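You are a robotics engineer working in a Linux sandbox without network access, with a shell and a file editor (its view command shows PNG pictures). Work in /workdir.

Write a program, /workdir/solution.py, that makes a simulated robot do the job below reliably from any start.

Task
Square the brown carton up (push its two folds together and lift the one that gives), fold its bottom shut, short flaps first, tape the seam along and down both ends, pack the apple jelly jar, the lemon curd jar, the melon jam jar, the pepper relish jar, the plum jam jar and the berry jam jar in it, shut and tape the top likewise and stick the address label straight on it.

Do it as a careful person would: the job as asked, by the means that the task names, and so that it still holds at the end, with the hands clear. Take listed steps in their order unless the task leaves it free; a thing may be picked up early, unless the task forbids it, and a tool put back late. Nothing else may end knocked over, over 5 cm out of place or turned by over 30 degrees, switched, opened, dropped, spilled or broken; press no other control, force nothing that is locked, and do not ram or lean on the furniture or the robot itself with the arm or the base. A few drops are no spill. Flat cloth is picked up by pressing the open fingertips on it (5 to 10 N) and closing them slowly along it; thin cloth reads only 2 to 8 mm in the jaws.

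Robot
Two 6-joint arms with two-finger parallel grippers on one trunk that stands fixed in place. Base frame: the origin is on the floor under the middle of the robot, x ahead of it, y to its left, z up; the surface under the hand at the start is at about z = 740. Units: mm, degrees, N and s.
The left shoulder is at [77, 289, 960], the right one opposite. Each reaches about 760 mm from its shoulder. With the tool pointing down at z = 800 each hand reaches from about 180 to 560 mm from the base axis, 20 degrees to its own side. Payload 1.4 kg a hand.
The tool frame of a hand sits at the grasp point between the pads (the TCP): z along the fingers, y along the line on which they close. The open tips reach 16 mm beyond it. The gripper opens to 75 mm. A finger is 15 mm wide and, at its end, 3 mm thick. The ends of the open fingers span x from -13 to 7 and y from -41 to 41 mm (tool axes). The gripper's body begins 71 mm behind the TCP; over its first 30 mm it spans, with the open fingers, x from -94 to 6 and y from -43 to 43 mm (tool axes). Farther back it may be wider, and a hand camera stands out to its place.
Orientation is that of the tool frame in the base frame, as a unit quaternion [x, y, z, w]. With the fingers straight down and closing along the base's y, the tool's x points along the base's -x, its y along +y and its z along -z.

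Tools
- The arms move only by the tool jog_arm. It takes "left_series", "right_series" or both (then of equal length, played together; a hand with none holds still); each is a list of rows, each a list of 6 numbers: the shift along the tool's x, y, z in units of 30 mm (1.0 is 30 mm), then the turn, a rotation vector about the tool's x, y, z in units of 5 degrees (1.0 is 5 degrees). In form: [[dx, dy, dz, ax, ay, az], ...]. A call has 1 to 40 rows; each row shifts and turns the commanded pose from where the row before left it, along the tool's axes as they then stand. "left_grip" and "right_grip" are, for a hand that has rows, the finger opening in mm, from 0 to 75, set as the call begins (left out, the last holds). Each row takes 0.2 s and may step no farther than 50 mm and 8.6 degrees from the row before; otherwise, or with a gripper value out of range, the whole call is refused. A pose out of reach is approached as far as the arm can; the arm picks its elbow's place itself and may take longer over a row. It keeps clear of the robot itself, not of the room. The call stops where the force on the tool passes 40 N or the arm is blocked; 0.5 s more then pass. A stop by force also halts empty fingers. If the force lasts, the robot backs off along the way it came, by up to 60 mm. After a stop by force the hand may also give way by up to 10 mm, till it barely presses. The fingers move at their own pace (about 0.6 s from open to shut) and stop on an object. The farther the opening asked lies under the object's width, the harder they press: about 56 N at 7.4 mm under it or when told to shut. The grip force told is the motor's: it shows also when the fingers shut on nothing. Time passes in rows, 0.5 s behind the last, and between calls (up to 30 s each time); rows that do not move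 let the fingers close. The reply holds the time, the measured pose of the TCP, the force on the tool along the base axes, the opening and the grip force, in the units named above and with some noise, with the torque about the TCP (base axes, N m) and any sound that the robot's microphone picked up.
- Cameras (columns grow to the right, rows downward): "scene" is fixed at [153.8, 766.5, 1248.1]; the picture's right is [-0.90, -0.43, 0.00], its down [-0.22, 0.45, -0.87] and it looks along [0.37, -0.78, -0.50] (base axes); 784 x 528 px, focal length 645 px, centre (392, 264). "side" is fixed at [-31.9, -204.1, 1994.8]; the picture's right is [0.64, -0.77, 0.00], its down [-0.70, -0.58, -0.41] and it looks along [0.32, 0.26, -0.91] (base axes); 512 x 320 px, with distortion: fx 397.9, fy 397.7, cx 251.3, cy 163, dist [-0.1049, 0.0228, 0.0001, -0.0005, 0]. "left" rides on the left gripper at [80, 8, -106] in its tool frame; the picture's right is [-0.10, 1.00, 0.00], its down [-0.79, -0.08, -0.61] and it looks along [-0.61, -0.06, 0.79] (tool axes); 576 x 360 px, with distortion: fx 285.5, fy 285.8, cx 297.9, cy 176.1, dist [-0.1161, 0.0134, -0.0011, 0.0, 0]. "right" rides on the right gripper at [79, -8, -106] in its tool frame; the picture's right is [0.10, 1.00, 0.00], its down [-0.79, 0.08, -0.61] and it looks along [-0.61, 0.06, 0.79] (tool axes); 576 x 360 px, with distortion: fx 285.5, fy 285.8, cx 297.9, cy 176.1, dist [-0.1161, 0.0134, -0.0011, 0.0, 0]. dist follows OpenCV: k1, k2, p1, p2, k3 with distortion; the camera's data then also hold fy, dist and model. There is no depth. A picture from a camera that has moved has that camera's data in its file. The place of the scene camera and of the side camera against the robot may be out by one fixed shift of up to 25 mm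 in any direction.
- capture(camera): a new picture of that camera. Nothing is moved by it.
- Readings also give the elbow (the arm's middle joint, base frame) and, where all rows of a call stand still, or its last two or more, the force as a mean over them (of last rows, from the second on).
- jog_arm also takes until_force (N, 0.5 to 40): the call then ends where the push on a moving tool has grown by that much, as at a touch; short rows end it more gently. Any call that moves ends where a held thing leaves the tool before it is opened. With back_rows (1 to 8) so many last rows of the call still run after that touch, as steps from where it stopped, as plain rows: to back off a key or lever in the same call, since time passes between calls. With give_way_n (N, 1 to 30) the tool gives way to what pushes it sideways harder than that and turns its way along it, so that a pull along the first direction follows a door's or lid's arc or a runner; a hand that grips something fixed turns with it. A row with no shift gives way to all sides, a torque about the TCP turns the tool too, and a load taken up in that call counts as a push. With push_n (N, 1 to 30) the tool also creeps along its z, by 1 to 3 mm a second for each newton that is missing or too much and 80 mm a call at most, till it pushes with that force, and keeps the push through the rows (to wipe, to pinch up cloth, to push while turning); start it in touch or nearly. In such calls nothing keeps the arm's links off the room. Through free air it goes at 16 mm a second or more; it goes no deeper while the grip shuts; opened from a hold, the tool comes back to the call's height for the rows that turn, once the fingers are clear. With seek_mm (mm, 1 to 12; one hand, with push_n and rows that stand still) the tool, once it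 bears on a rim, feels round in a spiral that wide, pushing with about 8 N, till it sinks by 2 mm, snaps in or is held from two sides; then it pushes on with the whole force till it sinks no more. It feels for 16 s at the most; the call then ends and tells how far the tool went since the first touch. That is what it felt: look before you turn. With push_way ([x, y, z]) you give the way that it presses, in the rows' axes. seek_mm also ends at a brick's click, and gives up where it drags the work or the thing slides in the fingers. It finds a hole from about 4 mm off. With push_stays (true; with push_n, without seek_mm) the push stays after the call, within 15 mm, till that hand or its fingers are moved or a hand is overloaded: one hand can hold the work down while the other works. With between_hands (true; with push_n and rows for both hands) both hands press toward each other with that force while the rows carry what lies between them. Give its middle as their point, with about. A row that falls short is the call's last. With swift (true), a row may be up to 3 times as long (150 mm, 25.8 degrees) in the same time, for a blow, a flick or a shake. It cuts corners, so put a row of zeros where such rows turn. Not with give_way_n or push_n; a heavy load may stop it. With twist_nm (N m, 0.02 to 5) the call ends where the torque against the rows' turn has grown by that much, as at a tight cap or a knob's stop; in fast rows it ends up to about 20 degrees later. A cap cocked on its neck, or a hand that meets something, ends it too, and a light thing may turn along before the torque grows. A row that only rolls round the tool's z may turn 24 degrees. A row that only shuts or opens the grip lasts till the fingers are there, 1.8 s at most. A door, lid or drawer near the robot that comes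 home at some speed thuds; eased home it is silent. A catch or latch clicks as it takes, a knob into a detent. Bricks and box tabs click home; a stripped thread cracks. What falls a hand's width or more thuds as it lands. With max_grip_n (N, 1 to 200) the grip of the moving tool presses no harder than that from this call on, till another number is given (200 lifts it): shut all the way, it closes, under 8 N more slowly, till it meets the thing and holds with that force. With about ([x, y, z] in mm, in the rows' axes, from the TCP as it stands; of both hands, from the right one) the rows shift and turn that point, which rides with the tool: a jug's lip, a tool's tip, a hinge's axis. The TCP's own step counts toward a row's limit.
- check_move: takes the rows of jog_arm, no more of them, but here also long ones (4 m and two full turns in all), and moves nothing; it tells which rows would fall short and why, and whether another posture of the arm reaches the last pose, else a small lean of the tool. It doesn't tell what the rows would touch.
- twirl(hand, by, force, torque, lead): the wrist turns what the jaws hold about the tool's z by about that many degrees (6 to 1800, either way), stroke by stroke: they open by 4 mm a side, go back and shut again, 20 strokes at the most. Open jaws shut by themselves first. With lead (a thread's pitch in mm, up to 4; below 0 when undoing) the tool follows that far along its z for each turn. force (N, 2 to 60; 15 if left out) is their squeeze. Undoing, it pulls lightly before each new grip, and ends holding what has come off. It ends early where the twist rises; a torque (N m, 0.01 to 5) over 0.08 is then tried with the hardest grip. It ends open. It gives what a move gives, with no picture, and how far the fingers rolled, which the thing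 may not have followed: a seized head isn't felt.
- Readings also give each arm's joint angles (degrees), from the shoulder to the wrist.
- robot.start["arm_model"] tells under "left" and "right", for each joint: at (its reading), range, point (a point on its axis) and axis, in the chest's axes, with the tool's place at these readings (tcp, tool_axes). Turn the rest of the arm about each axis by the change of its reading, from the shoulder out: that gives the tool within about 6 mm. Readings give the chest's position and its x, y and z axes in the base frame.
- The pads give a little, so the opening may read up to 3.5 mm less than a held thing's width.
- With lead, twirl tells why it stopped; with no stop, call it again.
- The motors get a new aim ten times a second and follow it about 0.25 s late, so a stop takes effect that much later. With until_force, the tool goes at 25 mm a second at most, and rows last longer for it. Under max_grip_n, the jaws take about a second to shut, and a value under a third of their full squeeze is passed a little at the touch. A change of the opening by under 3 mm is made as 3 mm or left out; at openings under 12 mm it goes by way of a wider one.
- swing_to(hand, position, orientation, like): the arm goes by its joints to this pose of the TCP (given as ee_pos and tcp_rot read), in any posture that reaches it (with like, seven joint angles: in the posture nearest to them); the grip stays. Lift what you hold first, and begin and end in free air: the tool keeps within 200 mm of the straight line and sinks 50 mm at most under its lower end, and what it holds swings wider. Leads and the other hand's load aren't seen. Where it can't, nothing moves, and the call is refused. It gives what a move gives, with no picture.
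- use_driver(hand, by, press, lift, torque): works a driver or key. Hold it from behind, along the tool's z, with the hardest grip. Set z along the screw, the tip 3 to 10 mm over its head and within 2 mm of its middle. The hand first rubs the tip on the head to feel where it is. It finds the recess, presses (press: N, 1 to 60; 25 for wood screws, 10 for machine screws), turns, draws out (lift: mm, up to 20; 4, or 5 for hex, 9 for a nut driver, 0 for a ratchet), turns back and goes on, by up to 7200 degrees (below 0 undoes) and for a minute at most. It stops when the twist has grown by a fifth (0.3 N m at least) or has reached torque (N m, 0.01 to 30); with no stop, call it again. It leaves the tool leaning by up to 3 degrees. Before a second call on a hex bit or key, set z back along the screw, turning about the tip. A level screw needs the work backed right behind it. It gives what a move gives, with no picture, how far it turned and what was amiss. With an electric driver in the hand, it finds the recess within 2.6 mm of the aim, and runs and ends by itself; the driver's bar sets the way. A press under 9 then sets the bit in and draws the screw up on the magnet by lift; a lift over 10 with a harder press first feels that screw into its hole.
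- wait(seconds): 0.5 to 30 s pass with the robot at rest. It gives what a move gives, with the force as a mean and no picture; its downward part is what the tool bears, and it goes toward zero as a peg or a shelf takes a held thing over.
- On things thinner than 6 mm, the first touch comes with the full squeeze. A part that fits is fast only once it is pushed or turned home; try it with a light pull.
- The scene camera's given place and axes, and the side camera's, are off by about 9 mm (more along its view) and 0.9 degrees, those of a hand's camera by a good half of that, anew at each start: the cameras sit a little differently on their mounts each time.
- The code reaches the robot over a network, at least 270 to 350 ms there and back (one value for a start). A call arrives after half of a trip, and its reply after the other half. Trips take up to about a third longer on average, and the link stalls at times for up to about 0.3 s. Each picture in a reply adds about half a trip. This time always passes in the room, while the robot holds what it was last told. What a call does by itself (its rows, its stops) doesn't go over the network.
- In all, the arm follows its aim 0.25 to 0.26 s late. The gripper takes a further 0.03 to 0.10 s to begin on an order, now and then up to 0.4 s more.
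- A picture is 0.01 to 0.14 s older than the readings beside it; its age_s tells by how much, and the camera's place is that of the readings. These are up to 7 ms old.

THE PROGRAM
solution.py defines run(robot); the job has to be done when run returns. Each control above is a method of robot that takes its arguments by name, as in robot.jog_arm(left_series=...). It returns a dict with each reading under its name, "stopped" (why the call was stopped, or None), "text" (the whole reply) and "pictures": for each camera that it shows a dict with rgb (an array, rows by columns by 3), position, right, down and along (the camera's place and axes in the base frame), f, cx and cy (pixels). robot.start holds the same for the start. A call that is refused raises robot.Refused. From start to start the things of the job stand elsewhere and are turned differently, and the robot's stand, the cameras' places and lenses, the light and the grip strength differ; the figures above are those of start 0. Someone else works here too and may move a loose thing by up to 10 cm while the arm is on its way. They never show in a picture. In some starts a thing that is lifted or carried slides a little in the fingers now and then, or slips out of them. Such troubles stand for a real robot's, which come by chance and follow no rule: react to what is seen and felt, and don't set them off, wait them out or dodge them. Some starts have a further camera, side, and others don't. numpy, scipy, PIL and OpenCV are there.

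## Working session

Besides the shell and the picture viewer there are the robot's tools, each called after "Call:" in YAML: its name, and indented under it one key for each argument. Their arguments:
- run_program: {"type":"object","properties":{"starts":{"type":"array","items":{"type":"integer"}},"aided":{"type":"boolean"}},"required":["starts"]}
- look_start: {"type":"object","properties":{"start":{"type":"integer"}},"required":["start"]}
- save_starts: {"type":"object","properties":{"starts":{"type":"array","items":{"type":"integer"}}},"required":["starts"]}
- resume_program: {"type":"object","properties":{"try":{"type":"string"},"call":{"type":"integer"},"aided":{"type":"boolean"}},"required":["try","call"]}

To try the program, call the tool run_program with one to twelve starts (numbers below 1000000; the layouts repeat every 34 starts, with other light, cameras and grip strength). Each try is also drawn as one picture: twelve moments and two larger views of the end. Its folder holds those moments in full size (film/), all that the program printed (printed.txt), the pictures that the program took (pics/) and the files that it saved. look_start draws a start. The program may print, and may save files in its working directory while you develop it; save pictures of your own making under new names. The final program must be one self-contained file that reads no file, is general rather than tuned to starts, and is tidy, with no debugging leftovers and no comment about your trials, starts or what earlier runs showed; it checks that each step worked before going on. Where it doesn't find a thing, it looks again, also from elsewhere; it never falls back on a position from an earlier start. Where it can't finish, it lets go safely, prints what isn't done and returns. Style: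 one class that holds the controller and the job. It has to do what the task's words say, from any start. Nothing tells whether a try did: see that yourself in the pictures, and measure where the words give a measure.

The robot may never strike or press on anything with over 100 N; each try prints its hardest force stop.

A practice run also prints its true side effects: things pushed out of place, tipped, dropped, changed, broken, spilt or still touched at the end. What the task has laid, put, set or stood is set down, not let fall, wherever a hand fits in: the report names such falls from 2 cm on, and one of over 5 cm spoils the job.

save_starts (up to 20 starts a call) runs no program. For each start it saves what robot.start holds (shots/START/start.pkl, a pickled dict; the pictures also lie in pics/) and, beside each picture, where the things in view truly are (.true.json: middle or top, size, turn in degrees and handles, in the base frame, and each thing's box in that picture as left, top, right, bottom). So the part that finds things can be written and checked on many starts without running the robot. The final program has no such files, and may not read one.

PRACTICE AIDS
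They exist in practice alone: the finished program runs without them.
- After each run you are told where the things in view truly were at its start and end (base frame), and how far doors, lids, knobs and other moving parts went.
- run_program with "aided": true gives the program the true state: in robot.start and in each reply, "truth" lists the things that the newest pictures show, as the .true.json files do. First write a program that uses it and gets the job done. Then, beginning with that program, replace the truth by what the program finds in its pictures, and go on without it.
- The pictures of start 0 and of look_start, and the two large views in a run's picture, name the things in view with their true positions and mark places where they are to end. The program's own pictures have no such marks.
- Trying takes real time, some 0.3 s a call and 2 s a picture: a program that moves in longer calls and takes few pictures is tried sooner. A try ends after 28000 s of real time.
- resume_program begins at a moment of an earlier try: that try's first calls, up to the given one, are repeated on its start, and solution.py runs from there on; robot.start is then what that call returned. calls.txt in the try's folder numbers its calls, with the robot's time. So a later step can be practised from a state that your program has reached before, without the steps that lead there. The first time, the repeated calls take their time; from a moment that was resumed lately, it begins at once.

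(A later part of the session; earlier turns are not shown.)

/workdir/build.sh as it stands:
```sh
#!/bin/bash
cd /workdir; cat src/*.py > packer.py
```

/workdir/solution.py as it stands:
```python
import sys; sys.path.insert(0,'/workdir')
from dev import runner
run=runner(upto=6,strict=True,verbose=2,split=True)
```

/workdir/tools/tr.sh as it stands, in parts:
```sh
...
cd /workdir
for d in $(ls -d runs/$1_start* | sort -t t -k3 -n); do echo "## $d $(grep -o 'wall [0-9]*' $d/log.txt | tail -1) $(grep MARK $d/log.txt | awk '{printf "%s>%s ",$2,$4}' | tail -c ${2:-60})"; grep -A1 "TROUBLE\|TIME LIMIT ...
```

```bash
cd /workdir; cat src/65_opening.py src/75_turning.py src/38_kinds.py
```

```text
    # ------------------------------------------------------------ opening the carton

    def flat_room(self, flat, more=0):
        """How far the flat carton, made that much longer, keeps from other things and from tipping off the table."""
        blocks = [standing(flat, flat[2], (2 * (LONG_HINGE + FLAP), LONG + SHORT + more, 13))]
        return min(self.room_for(blocks, ["flat"]), flat[0] - self.places["table edge"][0] - 60)

    def turning_room(self, flat):
        """How good a place is to turn the flat carton any way; the nearer the better."""
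        return min(self.flat_room(vec(*flat[:2], yaw)) for yaw in (-55, -35, 35, 55)) - flat[0] / 20

    def opening_room(self, flat):
        """How much room both hands have to open the flat carton in a place and to stand it up."""
        lying = opened(flat)
        room = min(self.flat_room(flat, 10), self.room_for(carton_blocks(lying), ["flat"]))
        if room > -5:
            steps = [{hand: at_fold(hand, flat, -12, 0) for hand in HANDS}, *(opening_ways(flat, corner) for corner in (23, 60, 94))]
            nip = nip_upper(lying, nip_bend(lying))
            room = min(room, self.room("right", 40, ["flat", "table"])(nip, backed(nip, 35)) + 6,
                       *(self.room(hand, AT_FOLD[hand][2], ["flat", "table"])(*(ways[hand] for ways in steps)) for hand in HANDS))
            return min(room, 20) - np.sum(((flat - (460, 70, 0)) / (32, 65, 9)) ** 2)
        return room - 40

    def best_spot(self, merit):
        return max(vec(*product(range(380, 511, 10), range(-80, 241, 15), (0, -10, -20))), key=merit)

    def flat_path(self, goal):
        """Places through which the flat carton may slide to a goal: straight, or by way of a turn elsewhere."""
        start = self.places["flat"] * (1, 1, 0) + Z * wrap(self.places["flat"][2])
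        spot = self.best_spot(self.turning_room)
        paths = [[start, goal], [start, spot + Z * start[2], goal], [start, spot + Z * start[2], spot, goal],
                 [start, vec(spot[0], *start[1:]), spot + Z * start[2], spot, goal], [start, start - 40 * Y, spot, goal]]
        return min(map(stepped, paths), key=lambda path: sum((CLEAR - self.flat_room(flat)) ** 2 + 10 for flat in path))

    def slide_flat(self, merit):
        """Slide the flat carton till its place is nearly as good as any."""
        goal = self.best_spot(merit)
        for attempt in range(9):
            self.park("right")
            self.seek("left", "flat")
            if merit(self.places["flat"]) > merit(goal) - 5 - attempt:
                return
            self.places["flat"] = self.slide("flat", self.flat_path(goal), TABLE + 13, 210, self.weight())
        raise self.Failed("the flat carton does not go to its place")

    def square_up(self):
        """Push the folds together and lift the right one, which gives."""
        self.slide_flat(self.opening_room)
        flat = self.places["flat"]
        for hand in HANDS:
            self.travel(hand, at_fold(hand, flat, -12, 50), grip=AT_FOLD[hand][2])
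        self.move({hand: [at_fold(hand, flat, -10, 12)] for hand in HANDS}, step=12)
        self.settle(*HANDS)
        sunk = self.feel({hand: at_fold(hand, flat, -8, 0, press=3) for hand in HANDS})
        self.require(max(map(abs, sunk.values())) < 8, "the fingers did not come down beside the carton")
        inward = {"left": 12, "right": -8}
        self.move({hand: [at_fold(hand, flat, inward[hand], -sunk[hand], 0, squeeze, 3 - SIDE[hand]) for squeeze in (0, 3, 6)]
                   for hand in HANDS}, step=3, rest=2)
        felt = {hand: (inward[hand] - SIDE[hand] * rz(flat[2])[:, 1] @ self.miss(hand), -sunk[hand]) for hand in HANDS}
        self.require(abs(felt["left"][0] + felt["right"][0]) < 9, "the fingers did not meet the carton's folds")

        def span():
            return self.point("left", self.way["left"].at) - self.point("right", self.way["right"].at)

        def follow(*stages):
            steps = [opening_ways(flat, corner, squeeze, felt) for corner, squeeze in stages]
            self.move({hand: [ways[hand] for ways in steps] for hand in HANDS}, step=5, rest=2)
        shut = np.linalg.norm(span())
        follow((0, 7), (10, 8), (23, 9))
        for squeeze in (12, 15, 18, 21, 23.5, 26):
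            follow((23, squeeze))
            if np.linalg.norm(span()) < shut - 3:
                break
        else:
            follow((23, 9), (10, 7), (0, 4), (0, 0))
            raise self.Failed("the carton's fold does not give")
        stages = (35, 6), (50, 4), (58, 3), (70, 3), (80, 3)
        follow(*(stage for stage in stages if SHORT * sin(stage[0]) > -span()[2]), (94, 3))
        away = {"right": ((0, -45, -5), (0, -110, -25), (0, -150, -25), (0, -150, 60)), "left": (NONE, NONE, (0, 14, 12), (0, 25, 90))}
        self.move({hand: [self.shifted(hand, rz(flat[2]) @ by) for by in away[hand]] for hand in HANDS}, step=5)
        del self.places["flat"]
        self.carton = opened(flat)

    def stand_up(self):
        """Take the opened carton by a flap and stand it on its top flaps."""
        self.park("left")
        self.track("right", *(resting(sheared(self.carton, corner)) for corner in (30, 58)))
        goal = sheared(self.best_place(upright(400, -10), self.shutting_ease), self.carton.corner)
        bend = nip_bend(self.carton)
        start, end = nip_upper(self.carton, bend), nip_upper(goal)
        ups = [end._replace(p=end.p + Y * aside) for aside in np.linspace(self.carton.centre[1] - goal.centre[1], 0, 7)]
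        up = max(ups, key=lambda way: min(self.reach("right", raised(way, 10))[1], 8))
        self.travel("right", backed(start, 35), grip=44, exact=True)
        self.go("right", start, step=8)
        start = raised(start, bend - 15)
        self.go("right", start, grip=16, step=8)
        self.take("right", "carton", 2.6)
        self.go("right", *(raised(blend(start, up, t), 60 * sin(180 * t) + 10 * t) for t in np.linspace(0.2, 1, 5)),
                raised(end, 10), step=12)
        self.go("right", raised(end, -4), step=5)
        self.release("right", 30)
        self.carton = goal
        self.go("right", backed(end, 20), backed(nip_upper(goal, -8), 50))

    # ------------------------------------------------------------ turning the carton over

    def clasps(self, grip_point, goal, roll):
        """The carton, lifted by a point of its ends and tipped a quarter turn away from the robot
        onto a place, step by step; with each step the pivot, the azimuth and the hands' roll."""
        carton, steps = self.carton, []
        for t, up in [(0, 0), *((t, 12) for t in np.linspace(0, 1, 11)), (1, -3)]:
            left = max(0, 1 - 2 * t)
            axes = rz(heading(carton) * left) @ ry(90 * t) @ rz(-heading(carton)) @ carton.axes
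            pivot = within(carton, *grip_point) * left + vec(*goal, 0) * (1 - left)
            between = resting(carton._replace(centre=pivot - axes @ grip_point, axes=axes))
            steps.append((between, within(between, *grip_point) + Z * up, heading(carton) * left, roll - 90 * t))
        return steps

    def quarter_turn(self, grip_point, wanted):
        """Tip the carton between both hands, and put it down near a place."""
        rooms = {hand: self.room(hand, 50, ["carton", "table"]) for hand in HANDS}
        edge = self.places["table edge"][0]

        def merit(goal, steps):
            hands = min(rooms[hand](*(clasp(hand, *steps[k][1:], off) for k, off in ((0, 16), (4, 0), (8, 0), (-1, 16))))
                        for hand in HANDS)
            space = min(self.room_for(carton_blocks(carton), ["carton"]) for carton, *_ in steps[3::3])
            return min(hands, 15) + 3 * min(hands, 2) + 2 * min(space, steps[-1][0].centre[0] - edge - 45, 12) \
                - np.linalg.norm(goal - wanted) / 8
        self.shift(lambda carton: 2 * max(self.ease(carton, lambda carton: [
            (hand, clasp(hand, within(carton, *grip_point), heading(carton), roll, off)) for hand in HANDS for off in (0, 16)])
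            for roll in ROLLS), 6)
        plans = [(goal, self.clasps(grip_point, goal, roll))
                 for goal, roll in product(vec(*product(range(340, 461, 20), (-20, 0, 20))), ROLLS)]
        steps = max(plans, key=lambda plan: merit(*plan))[1]
        for hand in HANDS:
            self.travel(hand, clasp(hand, *steps[0][1:], 16), grip=50)
        self.settle(*HANDS)
        self.move({hand: [clasp(hand, *steps[0][1:], 5), clasp(hand, *steps[0][1:], 1, 8)] for hand in HANDS}, step=4)
        self.move({hand: [clasp(hand, *step[1:], 1, 8) for step in steps[1:]] for hand in HANDS}, step=8, swing=3)
        self.carton = steps[-1][0]
        self.move({hand: [clasp(hand, *steps[-1][1:], off) for off in (4, 16)] for hand in HANDS}, step=8)

    def tip_over(self):
        self.quarter_turn(vec(0, -15, 0), (410, 0))

    def set_upright(self):
        self.quarter_turn(vec(0, 0, -22), self.best_place(upright(410, -20, lower=90), self.packing_ease).centre[:2])
        self.carton = upright(*self.carton.centre[:2], lower=90)

    # ------------------------------------------------------------ the label

    def label_ways(self, label):
        """The way to pinch the label's free end, and to peel it off."""
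        edge = vec(*label[:2], LABEL_HEIGHT - 9) - rz(label[2]) @ X * LABEL_SIZE[0] / 2
        return [level_hand(edge + rz(label[2]) @ vec(forth, 0, up), label[2]) for forth, up in
                ((-45, 60), (-30, 0), (14, 0), (14, 12), (5, 20), (-20, 30), (-40, 50), (-50, 90), (-50, 130))]

    def make_room_for_label(self):
        self.park("left")
        self.seek("right", "label")
        hand = np.vstack([self.arm("right", self.reach("right", way)[0], hand_balls("right", 44))
                          for way in self.label_ways(self.places["label"])])
        self.shift(lambda carton: min(block_gap(hand, stacked(carton_blocks(carton))), self.ease(carton, label_needs)))

    def stick_label(self):
        """Lay the label along the back flap; the left hand presses it down while the right one slides out."""
        carton = self.carton
        self.approach("right", "label", lambda label: self.label_ways(label)[0], 44)
        _, before, pinch, *peel = self.label_ways(self.places["label"])
        self.go("right", before, exact=True)
        self.go("right", pinch, step=6)
        self.take("right", "address label", 0.35, balls=[0, 0, 60, 45])
        self.go("right", *peel, step=5)
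        lay, press = partial(laying, carton), partial(on_label, carton)
        self.travel("right", lay(20, 100), exact=True)
        self.go("right", lay(20, 70), exact=True)
        self.go("right", lay(20, 58), lay(26, 45), lay(34, 25), lay(37, 8), step=5)
        self.carried["right"] = np.zeros((0, 4))
        self.travel("left", press(-40, 30), grip=0, exact=True)
        self.go("left", press(-40, 0, 4), press(-40, 0, 8), step=5)
        self.go("left", press(-40, 15), press(-8, 25), press(-8, 0, 4), press(-8, 0, 9), step=5)
        self.release("right", 10)
        self.go("right", *(lay(*stage) for stage in ((50, 10), (65, 10), (80, 12), (100, 20), (130, 40))), step=4)
        self.go("left", press(-8, 25), press(38, 25), press(38, 0, 4), press(38, 0, 8), step=5)
        self.go("left", press(38, 25), press(-60, 70), step=8)


# A kind of thing at x = y = yaw = 0: what is looked for in pictures, the tone inside that, and the
# blocks that the arms keep clear of.
Kind = namedtuple("Kind", "shape tone solid")

JAR_HUES = {"apple jelly": 112, "lemon curd": 48, "melon jam": 21, "pepper relish": 1, "plum jam": 277, "berry jam": 225}
JAR = Kind(circle(Z * JAR_TOP, 16), pale_tone, drum(Z * (TABLE + JAR_TOP) / 2, 24.5, (JAR_TOP - TABLE) / 2))
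GUN_MIDDLE = TABLE + 29
HANDLE = Block(vec(-92, -17, GUN_MIDDLE), np.eye(3), vec(59, 11, 20))
HUB = vec(33, 8, TABLE + 54.5)
KINDS = {
    **dict.fromkeys(JAR_HUES, JAR),
    "flat": Kind(FLAT_OUTLINE, lit_card_tone, (standing((0, 0), 0, (253, 363, 13)),)),
    "gun": Kind(joined(block_shape([HANDLE], 10), circle(HUB, 36)._replace(blocks=drum(HUB, 36, 0.05, 12))), red_tone,
                (HANDLE, standing((33, 8), 0, (105, 105, 58)), standing((112, -28), -42, (100, 50, 58)))),
    "label": Kind(rectangle(Z * LABEL_HEIGHT, LABEL_SIZE), white_tone,
                  (standing((26, 0), 0, (120, 120, 75)), Block(Z * LABEL_HEIGHT, np.eye(3), vec(57, 38, 1)))),
    "leaflet": Kind(line(vec(0, -210, TABLE), vec(0, 210, TABLE)), green_tone,
                    (Block(vec(68, 0, TABLE + 133), ry(27), vec(6, 220, 155)), standing((120, 0), 0, (200, 440, 30)))),
    "table edge": Kind(line(vec(0, 420, TABLE), vec(0, -180, TABLE)), green_tone, ()),
    "clutter": Kind(None, None, (standing((500, 100), 0, (660, 1200, 95)), standing((800, 100), 0, (320, 1200, 290)))),
}
```

```bash
cd /workdir; cat tools/lg.sh; tools/lg.sh 119_start2 764 780 230; echo; tools/lg.sh 119_start20 709 724 230; cat tools/dev.py | head -150
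```

```text
#!/bin/bash
# lg.sh run from to [width]: compact log between calls (T lines keep decimals if DEC=1)
awk -v a=$2 -v b=$3 '{n=($1=="!!"||$1=="E")?$2:$1} n~/^[0-9]+$/{c=n+0} c>=a&&c<=b' /workdir/runs/$1/log.txt | grep -v " jar 0\| vote \|carton 36 0\|  cpu\| park:\| inspect:" | python3 -c "
import sys,re,os
for l in sys.stdin:
    l=re.sub(r' op [0-9.]+','',l).replace('tilt 0 ','')
    if not (os.environ.get('DEC') and l.strip().startswith('T')): l=re.sub(r'(-?\d+\.\d*)',lambda m:str(round(float(m[1]))),l)
    print(re.sub(r' +',' ',l).replace('[ ','[').replace(' ]',']').replace(' miss','').strip()[:${4:-150}])"
!! 764 ['heard: rip, rip']
764 roll_on_end:1955 l [410 -98 831] [-1 0 -4] r [357 -16 851] [0 -4 1]
765 roll_on_end:1955 l [411 -98 835] [0 -1 -1] r [356 -14 851] [-1 -2 1]
766 tape:1986 l [410 -75 867] [-2 1 -1]
!! 767 ['heard: rip']
767 roll_on_top:1945 l [407 -70 855] [-5 4 -3]
768 roll_on_top:1945 l [410 -72 855] [-2 2 0]
768 feel {'left': 3}
!! 769 ['heard: rip, rip, rip, rip, rip']
769 roll_on_top:1947 l [419 107 855] [-1 -4 0]
770 roll_on_top:1948 l [417 118 854] [-3 3 -3]
771 tape:1988 l [426 158 829] [5 3 -3]
772 roll_on_end:1955 l [419 141 828] [-2 -4 -1] r [356 -14 850] [-2 -2 1]
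773 roll_on_end:1955 l [419 140 829] [-1 -4 0] r [356 -15 850] [-2 -3 0]
!! 774 ['heard: snap, rip']
774 roll_on_end:1955 l [421 140 793] [0 -4 1] r [356 -15 850] [-2 -3 0]
775 roll_on_end:1955 l [424 142 792] [3 -2 0] r [356 -14 851] [-2 -2 1]
!! 776 ['heard: snap']
776 tape:1990 l [429 287 902] [3 4 -1]
777 tape:1991 r [358 -10 908] [1 2 1]
779 put_gun:1910 l [453 518 762] [3 0 -3]
780 put_gun:1910 l [450 518 760] [0 1 -5]

!! 709 ['heard: snap, rip, rip']
709 roll_on_end:1955 l [434 -132 828] [2 -2 -7] r [377 -48 848] [-1 -4 0]
710 roll_on_end:1955 l [435 -131 829] [2 -1 -7] r [377 -48 849] [-1 -3 0]
711 tape:1986 l [433 -106 860] [0 3 -8]
712 roll_on_top:1945 l [433 -103 854] [0 2 -4]
!! 713 ['heard: rip']
713 roll_on_top:1945 l [437 -105 854] [4 1 0]
713 feel {'left': 4}
!! 714 ['heard: rip, rip, rip, rip, rip']
714 roll_on_top:1947 l [444 74 856] [4 -5 2]
715 roll_on_top:1948 l [445 84 857] [6 1 0]
716 tape:1988 l [447 128 828] [6 5 -3]
717 roll_on_end:1955 l [440 107 830] [0 -5 0] r [376 -47 848] [-2 -3 0]
718 roll_on_end:1955 l [440 107 830] [0 -6 0] r [376 -48 848] [-2 -3 0]
!! 719 ['heard: snap, rip']
719 roll_on_end:1955 l [438 106 793] [-2 -6 1] r [376 -48 848] [-2 -3 0]
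720 roll_on_end:1955 l [443 111 791] [2 -2 -2] r [376 -47 848] [-2 -3 0]
!! 721 ['heard: snap']
721 tape:1990 l [450 254 902] [4 3 -1]
722 tape:1991 r [379 -47 910] [1 -2 3]
724 put_gun:1910 l [475 361 761] [5 5 -4]cat: tools/dev.py: No such file or directory
```

```bash
cd /workdir; ls tools; cat tools/go.sh; grep -n "class Dev" -A75 dev.py | head -170; for s in 1 2 4 10 18 20 26; do echo "== $s"; grep -B1 -A1 "heard" runs/119_start$s/log.txt | awk '/heard/{h=$0; getline n; split(n,a," "); sub(/.*heard: /,"",h); sub(/\x27\]/,"",h); printf "%s %s {%s}; ", a[1], a[2], h} END{print ""}' | sed 's/roll_on_/r_/g; s/rip/r/g; s/, //g'; done
```

```text
box.py
brief.sh
cal1.py
cal2.py
cal3.py
crop.py
fake.py
g1.py
go.sh
j1.py
l.sh
last.sh
lc.sh
lg.sh
maps.py
mont.py
o1.py
o2.py
off.py
pic.py
s1.py
s2.py
sub.py
t1.py
tr.sh
vt.py
#!/bin/bash
# go.sh 'runner arguments'
cd /workdir; ./build.sh; python -c "import packer" || exit 1
printf "import sys; sys.path.insert(0,'/workdir')\nfrom dev import runner\nrun=runner($1)\n" > solution.py
54:class Dev(Packer):
55-    verbose=False; upto=None; strict=False; gauge=NONE; index=0
56-    def __init__(s,robot,state=None,**options):
57-        robot=Counter(robot)
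58-        if robot.start['clock']>5:
59-            def off(f):
60-                d=pickle.load(open(f,'rb')); r=d['reading']
61-                return abs(d.get('clock',r['clock'])-robot.start['clock'])+sum(np.abs(np.subtract(r[h+'_ee_pos'],robot.start[h+'_ee_pos'])).sum() for h in HANDS)
62-            n=os.getcwd().split('_start')[1]
63-            f=min([f for f in glob.glob(f'/workdir/runs/*_start{n}/*.state') if int(f.split('/')[3][:3])>82],key=off); log('resumed',f,off(f)); state=f[14:-6]
64-        if state:
65-            s.__dict__.update(pickle.load(open('/workdir/runs/'+state+'.state','rb'))); robot.n=s.calls; robot.T=s.T; s.robot=robot
66-        else: super().__init__(robot)
67-        s.options=options; s.seen=[]
68-    def note(s,*w):
69-        log('  ',s.robot.n,*w)
70-        if w[0]=='TROUBLE':
71-            log('     at',[f'{f.name}:{f.lineno}' for f in traceback.extract_tb(w[2].__traceback__) if f.filename.endswith('packer.py')][1:])
72-            s.tell('trouble')
73-            if s.options.get('strict'): raise Stop()
74-    def ours(s,p):
75-        "a true place in the program's frame"
76-        return rz(s.gauge[2])@(vec(*p[:2],0)-(450,0,0))+(450+s.gauge[0],s.gauge[1],0)+Z*p[2]
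77-    def true_carton(s):
78-        t=tube(s.robot.F)
79-        if not t: return None
80-        c,R,th=t; return s.ours(c),rz(s.gauge[2])@R,th,{''.join(w[0] for w in k[13:].split())[:2]:round(t['now'],1) for k,t in sorted(s.robot.F.items()) if 'flap' in k}
81-    def tell(s,tag,capture=True):
82-        if capture: s.robot.capture(camera='scene')
83-        t=s.true_carton()
84-        if t:
85-            c,R,th,fl=t; tilt=np.degrees(np.arccos(min(1,np.abs(R[2]).max())))
86-            log('   T',tag,c,f'yaw {atan(R[0,0],-R[1,0]):.1f} tilt {tilt:.0f} corner {th:.1f}',*[f'{k}={v}' for k,v in fl.items()])
87-        if s.packed and t:
88-            J={k[:3]:R.T@(s.ours(vec(*s.robot.F[k+' jar']['centre']))-c) for k in s.packed if k+' jar' in s.robot.F}
89-            if J: log('   J',*[f'{k}{np.round(v*(1,-1,-1) if R[2,2]<0 else v)}' for k,v in J.items()])
90-    def survey(s):
91-        super().survey(); P=true_places(s.robot.T); ks=[k for k in P if k in s.places]
92-        def res(g): s.gauge=g; return np.concatenate([(s.ours(P[k])-s.places[k])[:2] for k in ks])
93-        if ks:
94-            s.gauge=least_squares(res,NONE,loss='soft_l1').x
95-            log('gauge',s.gauge,*[f'{k[:3]}{s.off(k,P[k])}' for k in ks])
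96-        log({k:v for k,v in s.places.items() if k not in JAR_HUES})
97-    def off(s,k,p):
98-        d=s.places[k]-s.ours(p); return np.r_[d[:2],0 if k in JAR_HUES else wrap(d[2]-s.gauge[2])]
99-    def look(s,*c):
100-        v=super().look(*c); s.seen=(s.seen+v)[-6:]; return v
101-    def locate(s,name,views,reach):
102-        before=s.places[name]; ok=super().locate(name,views,reach); P=true_places(s.robot.F)
103-        log('  ',s.robot.n,'locate',name,reach,ok,s.places[name],'moved',s.places[name]-before,'err',s.off(name,P[name]) if name in P else None)
104-        return ok
105-    def find(s,name,views,*a,**k):
106-        ok=super().find(name,views,*a,**k); return ok
107-    def track(s,hand,*others):
108-        s.seen=[]; guess=(s.carton,*others)
109-        try: super().track(hand,*others)
110-        finally:
111-            c=s.carton; log('   E',s.robot.n,'track',c.centre,f'yaw {heading(c):.1f} corner {c.corner:.0f}',c.upper); s.tell('track',False)
112-            pickle.dump(dict(views=[v._replace(tones={}) for v in s.seen],guess=guess,result=c,truth=s.true_carton()),open(f'track{s.robot.n:03d}.pkl','wb'))
113-        s.save(f'{s.index}_{s.robot.n}')
114-    def feel(s,ways,tries=2):
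115-        d=super().feel(ways,tries); log('  ',s.robot.n,'feel',{h:round(float(x),1) for h,x in d.items()}); return d
116-    def take(s,hand,name,*a,**k):
117-        try: super().take(hand,name,*a,**k)
118-        finally: log('  ',s.robot.n,'take',hand,name,s.opening(hand),'miss',s.miss(hand))
119-    def play(s,aims,*a,**k):
120-        if time.time()-T0>s.options.get('limit',4500): log('TIME LIMIT'); raise Stop()
121-        super().play(aims,*a,**k)
122-        if s.options.get('verbose') and s.robot.n>=s.options.get('since',0):
123-            where=[f'{f.name}:{f.lineno}' for f in traceback.extract_stack()[::-1] if f.filename.endswith('packer.py') and f.name not in('move','go','play','feel','settle','travel','rest','grip')][:1]
124-            log('      ',s.robot.n,*where,*[f'{h[0]} {s.point(h,s.way[h].at)} miss {s.miss(h)} op {s.opening(h)}' for h in aims])
125-            if s.options['verbose']>1 and any(s.way[h].force.any() or s.holding for h in aims): s.tell('')
126-    def go(s,hand,*ways,**k):
127-        if s.options.get('split') and len(ways)>1 and (s.holding or any(w.force.any() for w in ways)):
128-            for w in ways[:-1]: super().go(hand,w,**{**k,'exact':False})
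129-            ways=ways[-1:]
== 1
390 r_top:1947 {rrr}; 392 tack:1966 {snap}; 409 r_end:1955 {rr}; 412 r_top:1945 {r}; 414 r_top:1947 {rrrrr}; 418 r_end:1955 {r}; 419 r_end:1955 {rr}; 421 tape:1990 {snap}; 719 r_top:1947 {rrr}; 721 tack:1966 {snap}; 
== 2
389 r_top:1947 {rr}; 391 tack:1966 {snap}; 409 r_end:1955 {r}; 410 r_end:1955 {rr}; 413 r_top:1945 {r}; 415 r_top:1947 {rrrrr}; 419 r_end:1955 {r}; 420 r_end:1955 {rr}; 422 tape:1990 {snap}; 744 r_top:1947 {rr}; 746 tack:1966 {snap}; 763 r_end:1955 {r}; 764 r_end:1955 {rr}; 767 r_top:1945 {r}; 769 r_top:1947 {rrrrr}; 774 r_end:1955 {snapr}; 776 tape:1990 {snap}; 
== 4
507 r_top:1947 {rr}; 509 tack:1966 {snap}; 526 r_end:1955 {rr}; 531 r_top:1947 {rrrrr}; 535 r_end:1955 {r}; 536 r_end:1955 {rr}; 538 tape:1990 {snap}; 869 r_top:1947 {rrr}; 871 tack:1966 {snap}; 887 r_end:1955 {r}; 888 r_end:1955 {rr}; 891 r_top:1945 {r}; 893 r_top:1947 {rrrrr}; 897 r_end:1955 {r}; 898 r_end:1955 {rr}; 900 tape:1990 {snap}; 
== 10
358 r_top:1945 {r}; 360 r_top:1947 {rr}; 362 tack:1966 {snap}; 379 r_end:1955 {rr}; 382 r_top:1945 {r}; 384 r_top:1947 {rrrrr}; 389 r_end:1955 {rr}; 391 tape:1990 {snap}; 696 r_top:1945 {r}; 698 r_top:1947 {rrr}; 700 tack:1966 {snap}; 716 r_end:1955 {r}; 717 r_end:1955 {snapr}; 718 r_end:1955 {rr}; 721 r_top:1945 {r}; 723 r_top:1947 {rrrrr}; 727 r_end:1955 {r}; 728 r_end:1955 {rr}; 730 tape:1990 {snap}; 
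== 18
394 r_top:1947 {rrr}; 396 tack:1966 {snap}; 413 r_end:1955 {rr}; 418 r_top:1947 {rrr}; 420 tape:1988 {snap}; 771 r_top:1947 {rrr}; 773 tack:1966 {snap}; 
== 20
341 r_top:1945 {r}; 342 r_top:1947 {rr}; 344 tack:1966 {snap}; 362 r_end:1955 {rr}; 365 r_top:1945 {r}; 367 r_top:1947 {rrrrr}; 372 r_end:1955 {rr}; 374 tape:1990 {snap}; 688 r_top:1947 {rrr}; 690 tack:1966 {snap}; 708 r_end:1955 {r}; 709 r_end:1955 {snaprr}; 713 r_top:1945 {r}; 714 r_top:1947 {rrrrr}; 719 r_end:1955 {snapr}; 721 tape:1990 {snap}; 
== 26
374 r_top:1947 {rr}; 376 tack:1966 {snap}; 398 r_end:1955 {r}; 399 r_end:1955 {rr}; 402 r_top:1945 {r}; 404 r_top:1947 {rrrrr}; 408 r_end:1955 {r}; 409 r_end:1955 {rr}; 411 tape:1990 {snap}; 763 r_top:1947 {rr}; 765 tack:1966 {snap}; 
```

```bash
cd /workdir; for s in 1 2 4 10 18 20 26; do echo "== $s"; grep "roll_on_end\|feel {'left\|feel {'right" runs/119_start$s/log.txt | awk '$1>300' | python3 -c "
import sys,re
o=[]
for l in sys.stdin:
    m=re.findall(r'miss \[([^\]]*)\]',l)
    if m: v=[round(float(x)) for x in m[0].split()]; o.append('%s:%d,%d,%d'%(l.split()[0],*v))
    else: o.append('|'+l.split('{')[1].strip()[1:2]+l.split(':')[1].strip()[:-1]+'|')
print(' '.join(o))"; done; DEC=1 tools/lg.sh 119_start18 398 432 200; cat tools/box.py
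```

```text
== 1
|l5.3| |r-3.9| 407:-3,1,-6 408:-3,3,-6 409:-4,5,-1 410:-2,3,0 |l4.3| 417:2,0,-1 418:2,0,0 419:5,-1,2 420:5,0,1 |l10.8| |r-1.9|
== 2
|l4.5| |r-3.5| 408:0,-1,-3 409:-1,1,-4 410:-2,5,-5 411:-1,6,-2 |l3.7| 418:2,0,4 419:2,-1,4 420:1,-1,6 421:3,1,2 |l3.7| |r-2.3| 762:-2,-2,0 763:-1,-1,-1 764:-1,0,-4 765:0,-1,-1 |l3.2| 772:-2,-4,-1 773:-1,-4,0 774:0,-4,1 775:3,-2,0 |l-1.8, 'right|
== 4
|l-2.4, 'right| |l-2.3, 'right| |l-1.8, 'right| |l-2.4, 'right| |l-2.6, 'right| |l5.8| |r-1.6| 524:-2,-3,-4 525:-3,-2,-4 526:1,7,9 527:0,3,8 |l5.3| 534:1,-2,6 535:1,-3,6 536:3,-3,8 537:3,-1,4 |l-4.5, 'right| |l5.0| |r-0.4| 886:2,-2,-5 887:1,-3,-5 888:1,-2,-9 889:2,-1,-8 |l4.5| 896:0,-5,2 897:1,-5,2 898:0,-5,2 899:1,-4,2 |l-3.4, 'right|
== 10
|l6.5| |r-3.9| 377:0,-1,-9 378:0,3,-10 379:-1,4,-7 380:0,2,-6 |l6.8| 387:1,-2,0 388:1,-2,0 389:2,-3,2 390:3,-1,1 |l3.5| |r-2.7| 716:0,2,-3 717:0,2,-4 718:1,3,-7 719:2,0,-4 |l3.1| 726:2,0,1 727:2,-1,1 728:1,-2,0 729:3,-1,0
== 18
|l1.8| |r-5.8| 411:-2,-3,-11 412:0,5,-12 413:1,6,4 414:0,4,5 |l-0.2| 421:2,4,1 422:2,3,1 423:3,2,3 424:3,2,2 |l-7.1, 'right| |l-8.0, 'right| |l0.8| |r-3.6|
== 20
|l4.3| |r-2.0| 360:1,-3,-8 361:0,-3,-8 362:1,2,-6 363:2,1,-5 |l4.3| 370:-2,-2,2 371:-2,-3,3 372:-1,-3,4 373:0,-1,2 |l-5.8, 'right| |l3.9| |r-0.5| 707:0,-3,-8 708:0,-3,-8 709:2,-2,-7 710:2,-1,-7 |l4.4| 717:0,-5,0 718:0,-6,0 719:-2,-6,1 720:2,-2,-2
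== 26
|l5.7| |r-3.7| 397:1,-4,-1 398:0,-4,-2 399:13,42,15 400:6,6,17 |l6.0| 407:0,-1,1 408:2,-1,0 409:2,-1,5 410:3,0,0 |l-5.4, 'right| |l6.6| |r-2.4| |r-2.6|
E 403 track [459 -63 866] yaw 0 corner 86 [90 90 81 90]
T track [457.1 -62. 865.8] yaw -1.1 corner 87.5 bb=90.3 fb=90.3 lb=90.0 rb=90.0
404 tape:1978 r [401 -100 946] [0 1 0]
405 tape:1979 r [403 -101 926] [1 0 6]
406 tape:1979 r [401 -102 926] [-1 -1 0]
406 feel {'right': -6}
407 tape:1982 r [401 -100 928] [-1 0 2]
408 tape:1983 l [456 -201 858] [-2 -2 -10]
409 tape:1983 l [457 -196 865] [0 2 -4]
410 tape:1983 l [457 -196 865] [-1 3 -4]
411 roll_on_end:1955 l [456 -187 858] [-2 -3 -11] r [401 -100 928] [0 1 1]
412 roll_on_end:1955 l [458 -179 857] [0 5 -12] r [401 -99 927] [-1 2 1]
!! 413 ['heard: rip, rip']
413 roll_on_end:1955 l [458 -178 913] [1 6 4] r [401 -99 927] [-1 2 1]
414 roll_on_end:1955 l [458 -180 913] [0 4 5] r [401 -98 928] [-1 2 1]
415 tape:1986 l [458 -161 934] [0 2 -7]
416 roll_on_top:1945 l [457 -162 932] [-1 -2 0]
417 roll_on_top:1945 l [457 -162 932] [-1 -2 0]
417 feel {'left': 0}
!! 418 ['heard: rip, rip, rip']
418 roll_on_top:1947 l [458 20 934] [-1 -5 2]
419 roll_on_top:1948 l [460 27 934] [1 -2 0]
!! 420 ['heard: snap']
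420 tape:1988 l [460 71 904] [0 2 0]
421 roll_on_end:1955 l [461 62 903] [2 4 1] r [400 -97 928] [-1 4 2]
422 roll_on_end:1955 l [462 61 904] [2 3 1] r [401 -97 928] [-1 3 2]
423 roll_on_end:1955 l [463 60 869] [3 2 3] r [401 -98 928] [-1 3 2]
424 roll_on_end:1955 l [462 60 868] [3 2 2] r [401 -98 928] [0 3 2]
425 tape:1990 l [459 198 977] [-1 1 1]
426 tape:1991 r [402 -102 982] [0 -1 2]
428 put_gun:1910 l [481 444 767] [-1 5 2]
429 put_gun:1910 l [482 444 766] [1 4 1]
430 put_gun:1910 l [483 442 766] [2 2 1]
431 set_down:1505 l [486 439 760] [4 -1 7]
432 set_down:1507 l [486 437 748] [4 -3 5]
"""box.py run_start step ... : crops of the carton in the last track views before a call"""
import sys,glob,pickle,json; sys.path.insert(0,'/workdir')
from packer import *
from PIL import Image, ImageDraw
def crop(f,c,size=170,out=300):
    J=json.load(open(f[:-3]+'json')); im=Image.open(f).convert('RGB')
    d=np.array(c)-J['position']; z=d@J['along']; 
    if z<50: return None
    u,v=J['cx']+J['f']*(d@J['right'])/z, J['cy']+J['f']*(d@J['down'])/z; r=size*J['f']/z
    if not(0<u<im.size[0] and 0<v<im.size[1]): return None
    return im.crop((int(u-r),int(v-r),int(u+r),int(v+r))).resize((out,out),Image.BICUBIC)
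if __name__=='__main__':
    tiles=[]
    for a in sys.argv[1:]:
        run,k=a.split(':'); st=sorted(glob.glob(f'runs/{run}/{k}_*.state'))[-1]; D=pickle.load(open(st,'rb')); c=D['carton'].centre; t=D['clock']
        for f in sorted(glob.glob(f'runs/{run}/pics/*.png')):
            J=json.load(open(f[:-3]+'json'))
            if 'position' not in J: print(J.keys()); break
        L=[l.split() for l in open(f'runs/{run}/calls.txt')]
        caps=[int(l[0]) for l in L if l[-1]=='capture']; fs=sorted(glob.glob(f'runs/{run}/pics/*.png'),key=lambda f:int(f.split('/')[-1].split('_')[0]))[-len(caps):]
        for n,f in zip(caps,fs):
            if D['calls']-3<=n<=D['calls']:
                im=crop(f,c,140)
                if im: ImageDraw.Draw(im).text((2,2),f'{run} {n}',fill='yellow'); tiles.append(im)
    W=min(4,len(tiles)); m=Image.new('RGB',(300*W,300*((len(tiles)+W-1)//W)))
    for i,im in enumerate(tiles): m.paste(im,(i%W*300,i//W*300))
    m.save('tmp/m.png')
```

```bash
cd /workdir; ls runs/119_start18/*.state | xargs -n1 basename | tr '\n' ' '; python tools/box.py 119_start18:10 119_start18:11 119_start26:10 119_start1:11
```

```text
1.state 10.state 10_441.state 10_456.state 11.state 11_472.state 11_488.state 12.state 12_505.state 12_530.state 12_554.state 12_570.state 12_597.state 12_623.state 12_649.state 13.state 13_677.state 14.state 14_702.state 15.state 15_724.state 16.state 17.state 17_780.state 1_97.state 2.state 2_221.state 2_235.state 2_247.state 3.state 3_268.state 4.state 4_285.state 5.state 5_305.state 6.state 6_326.state 7.state 7_346.state 8.state 9.state 9_403.state 
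```

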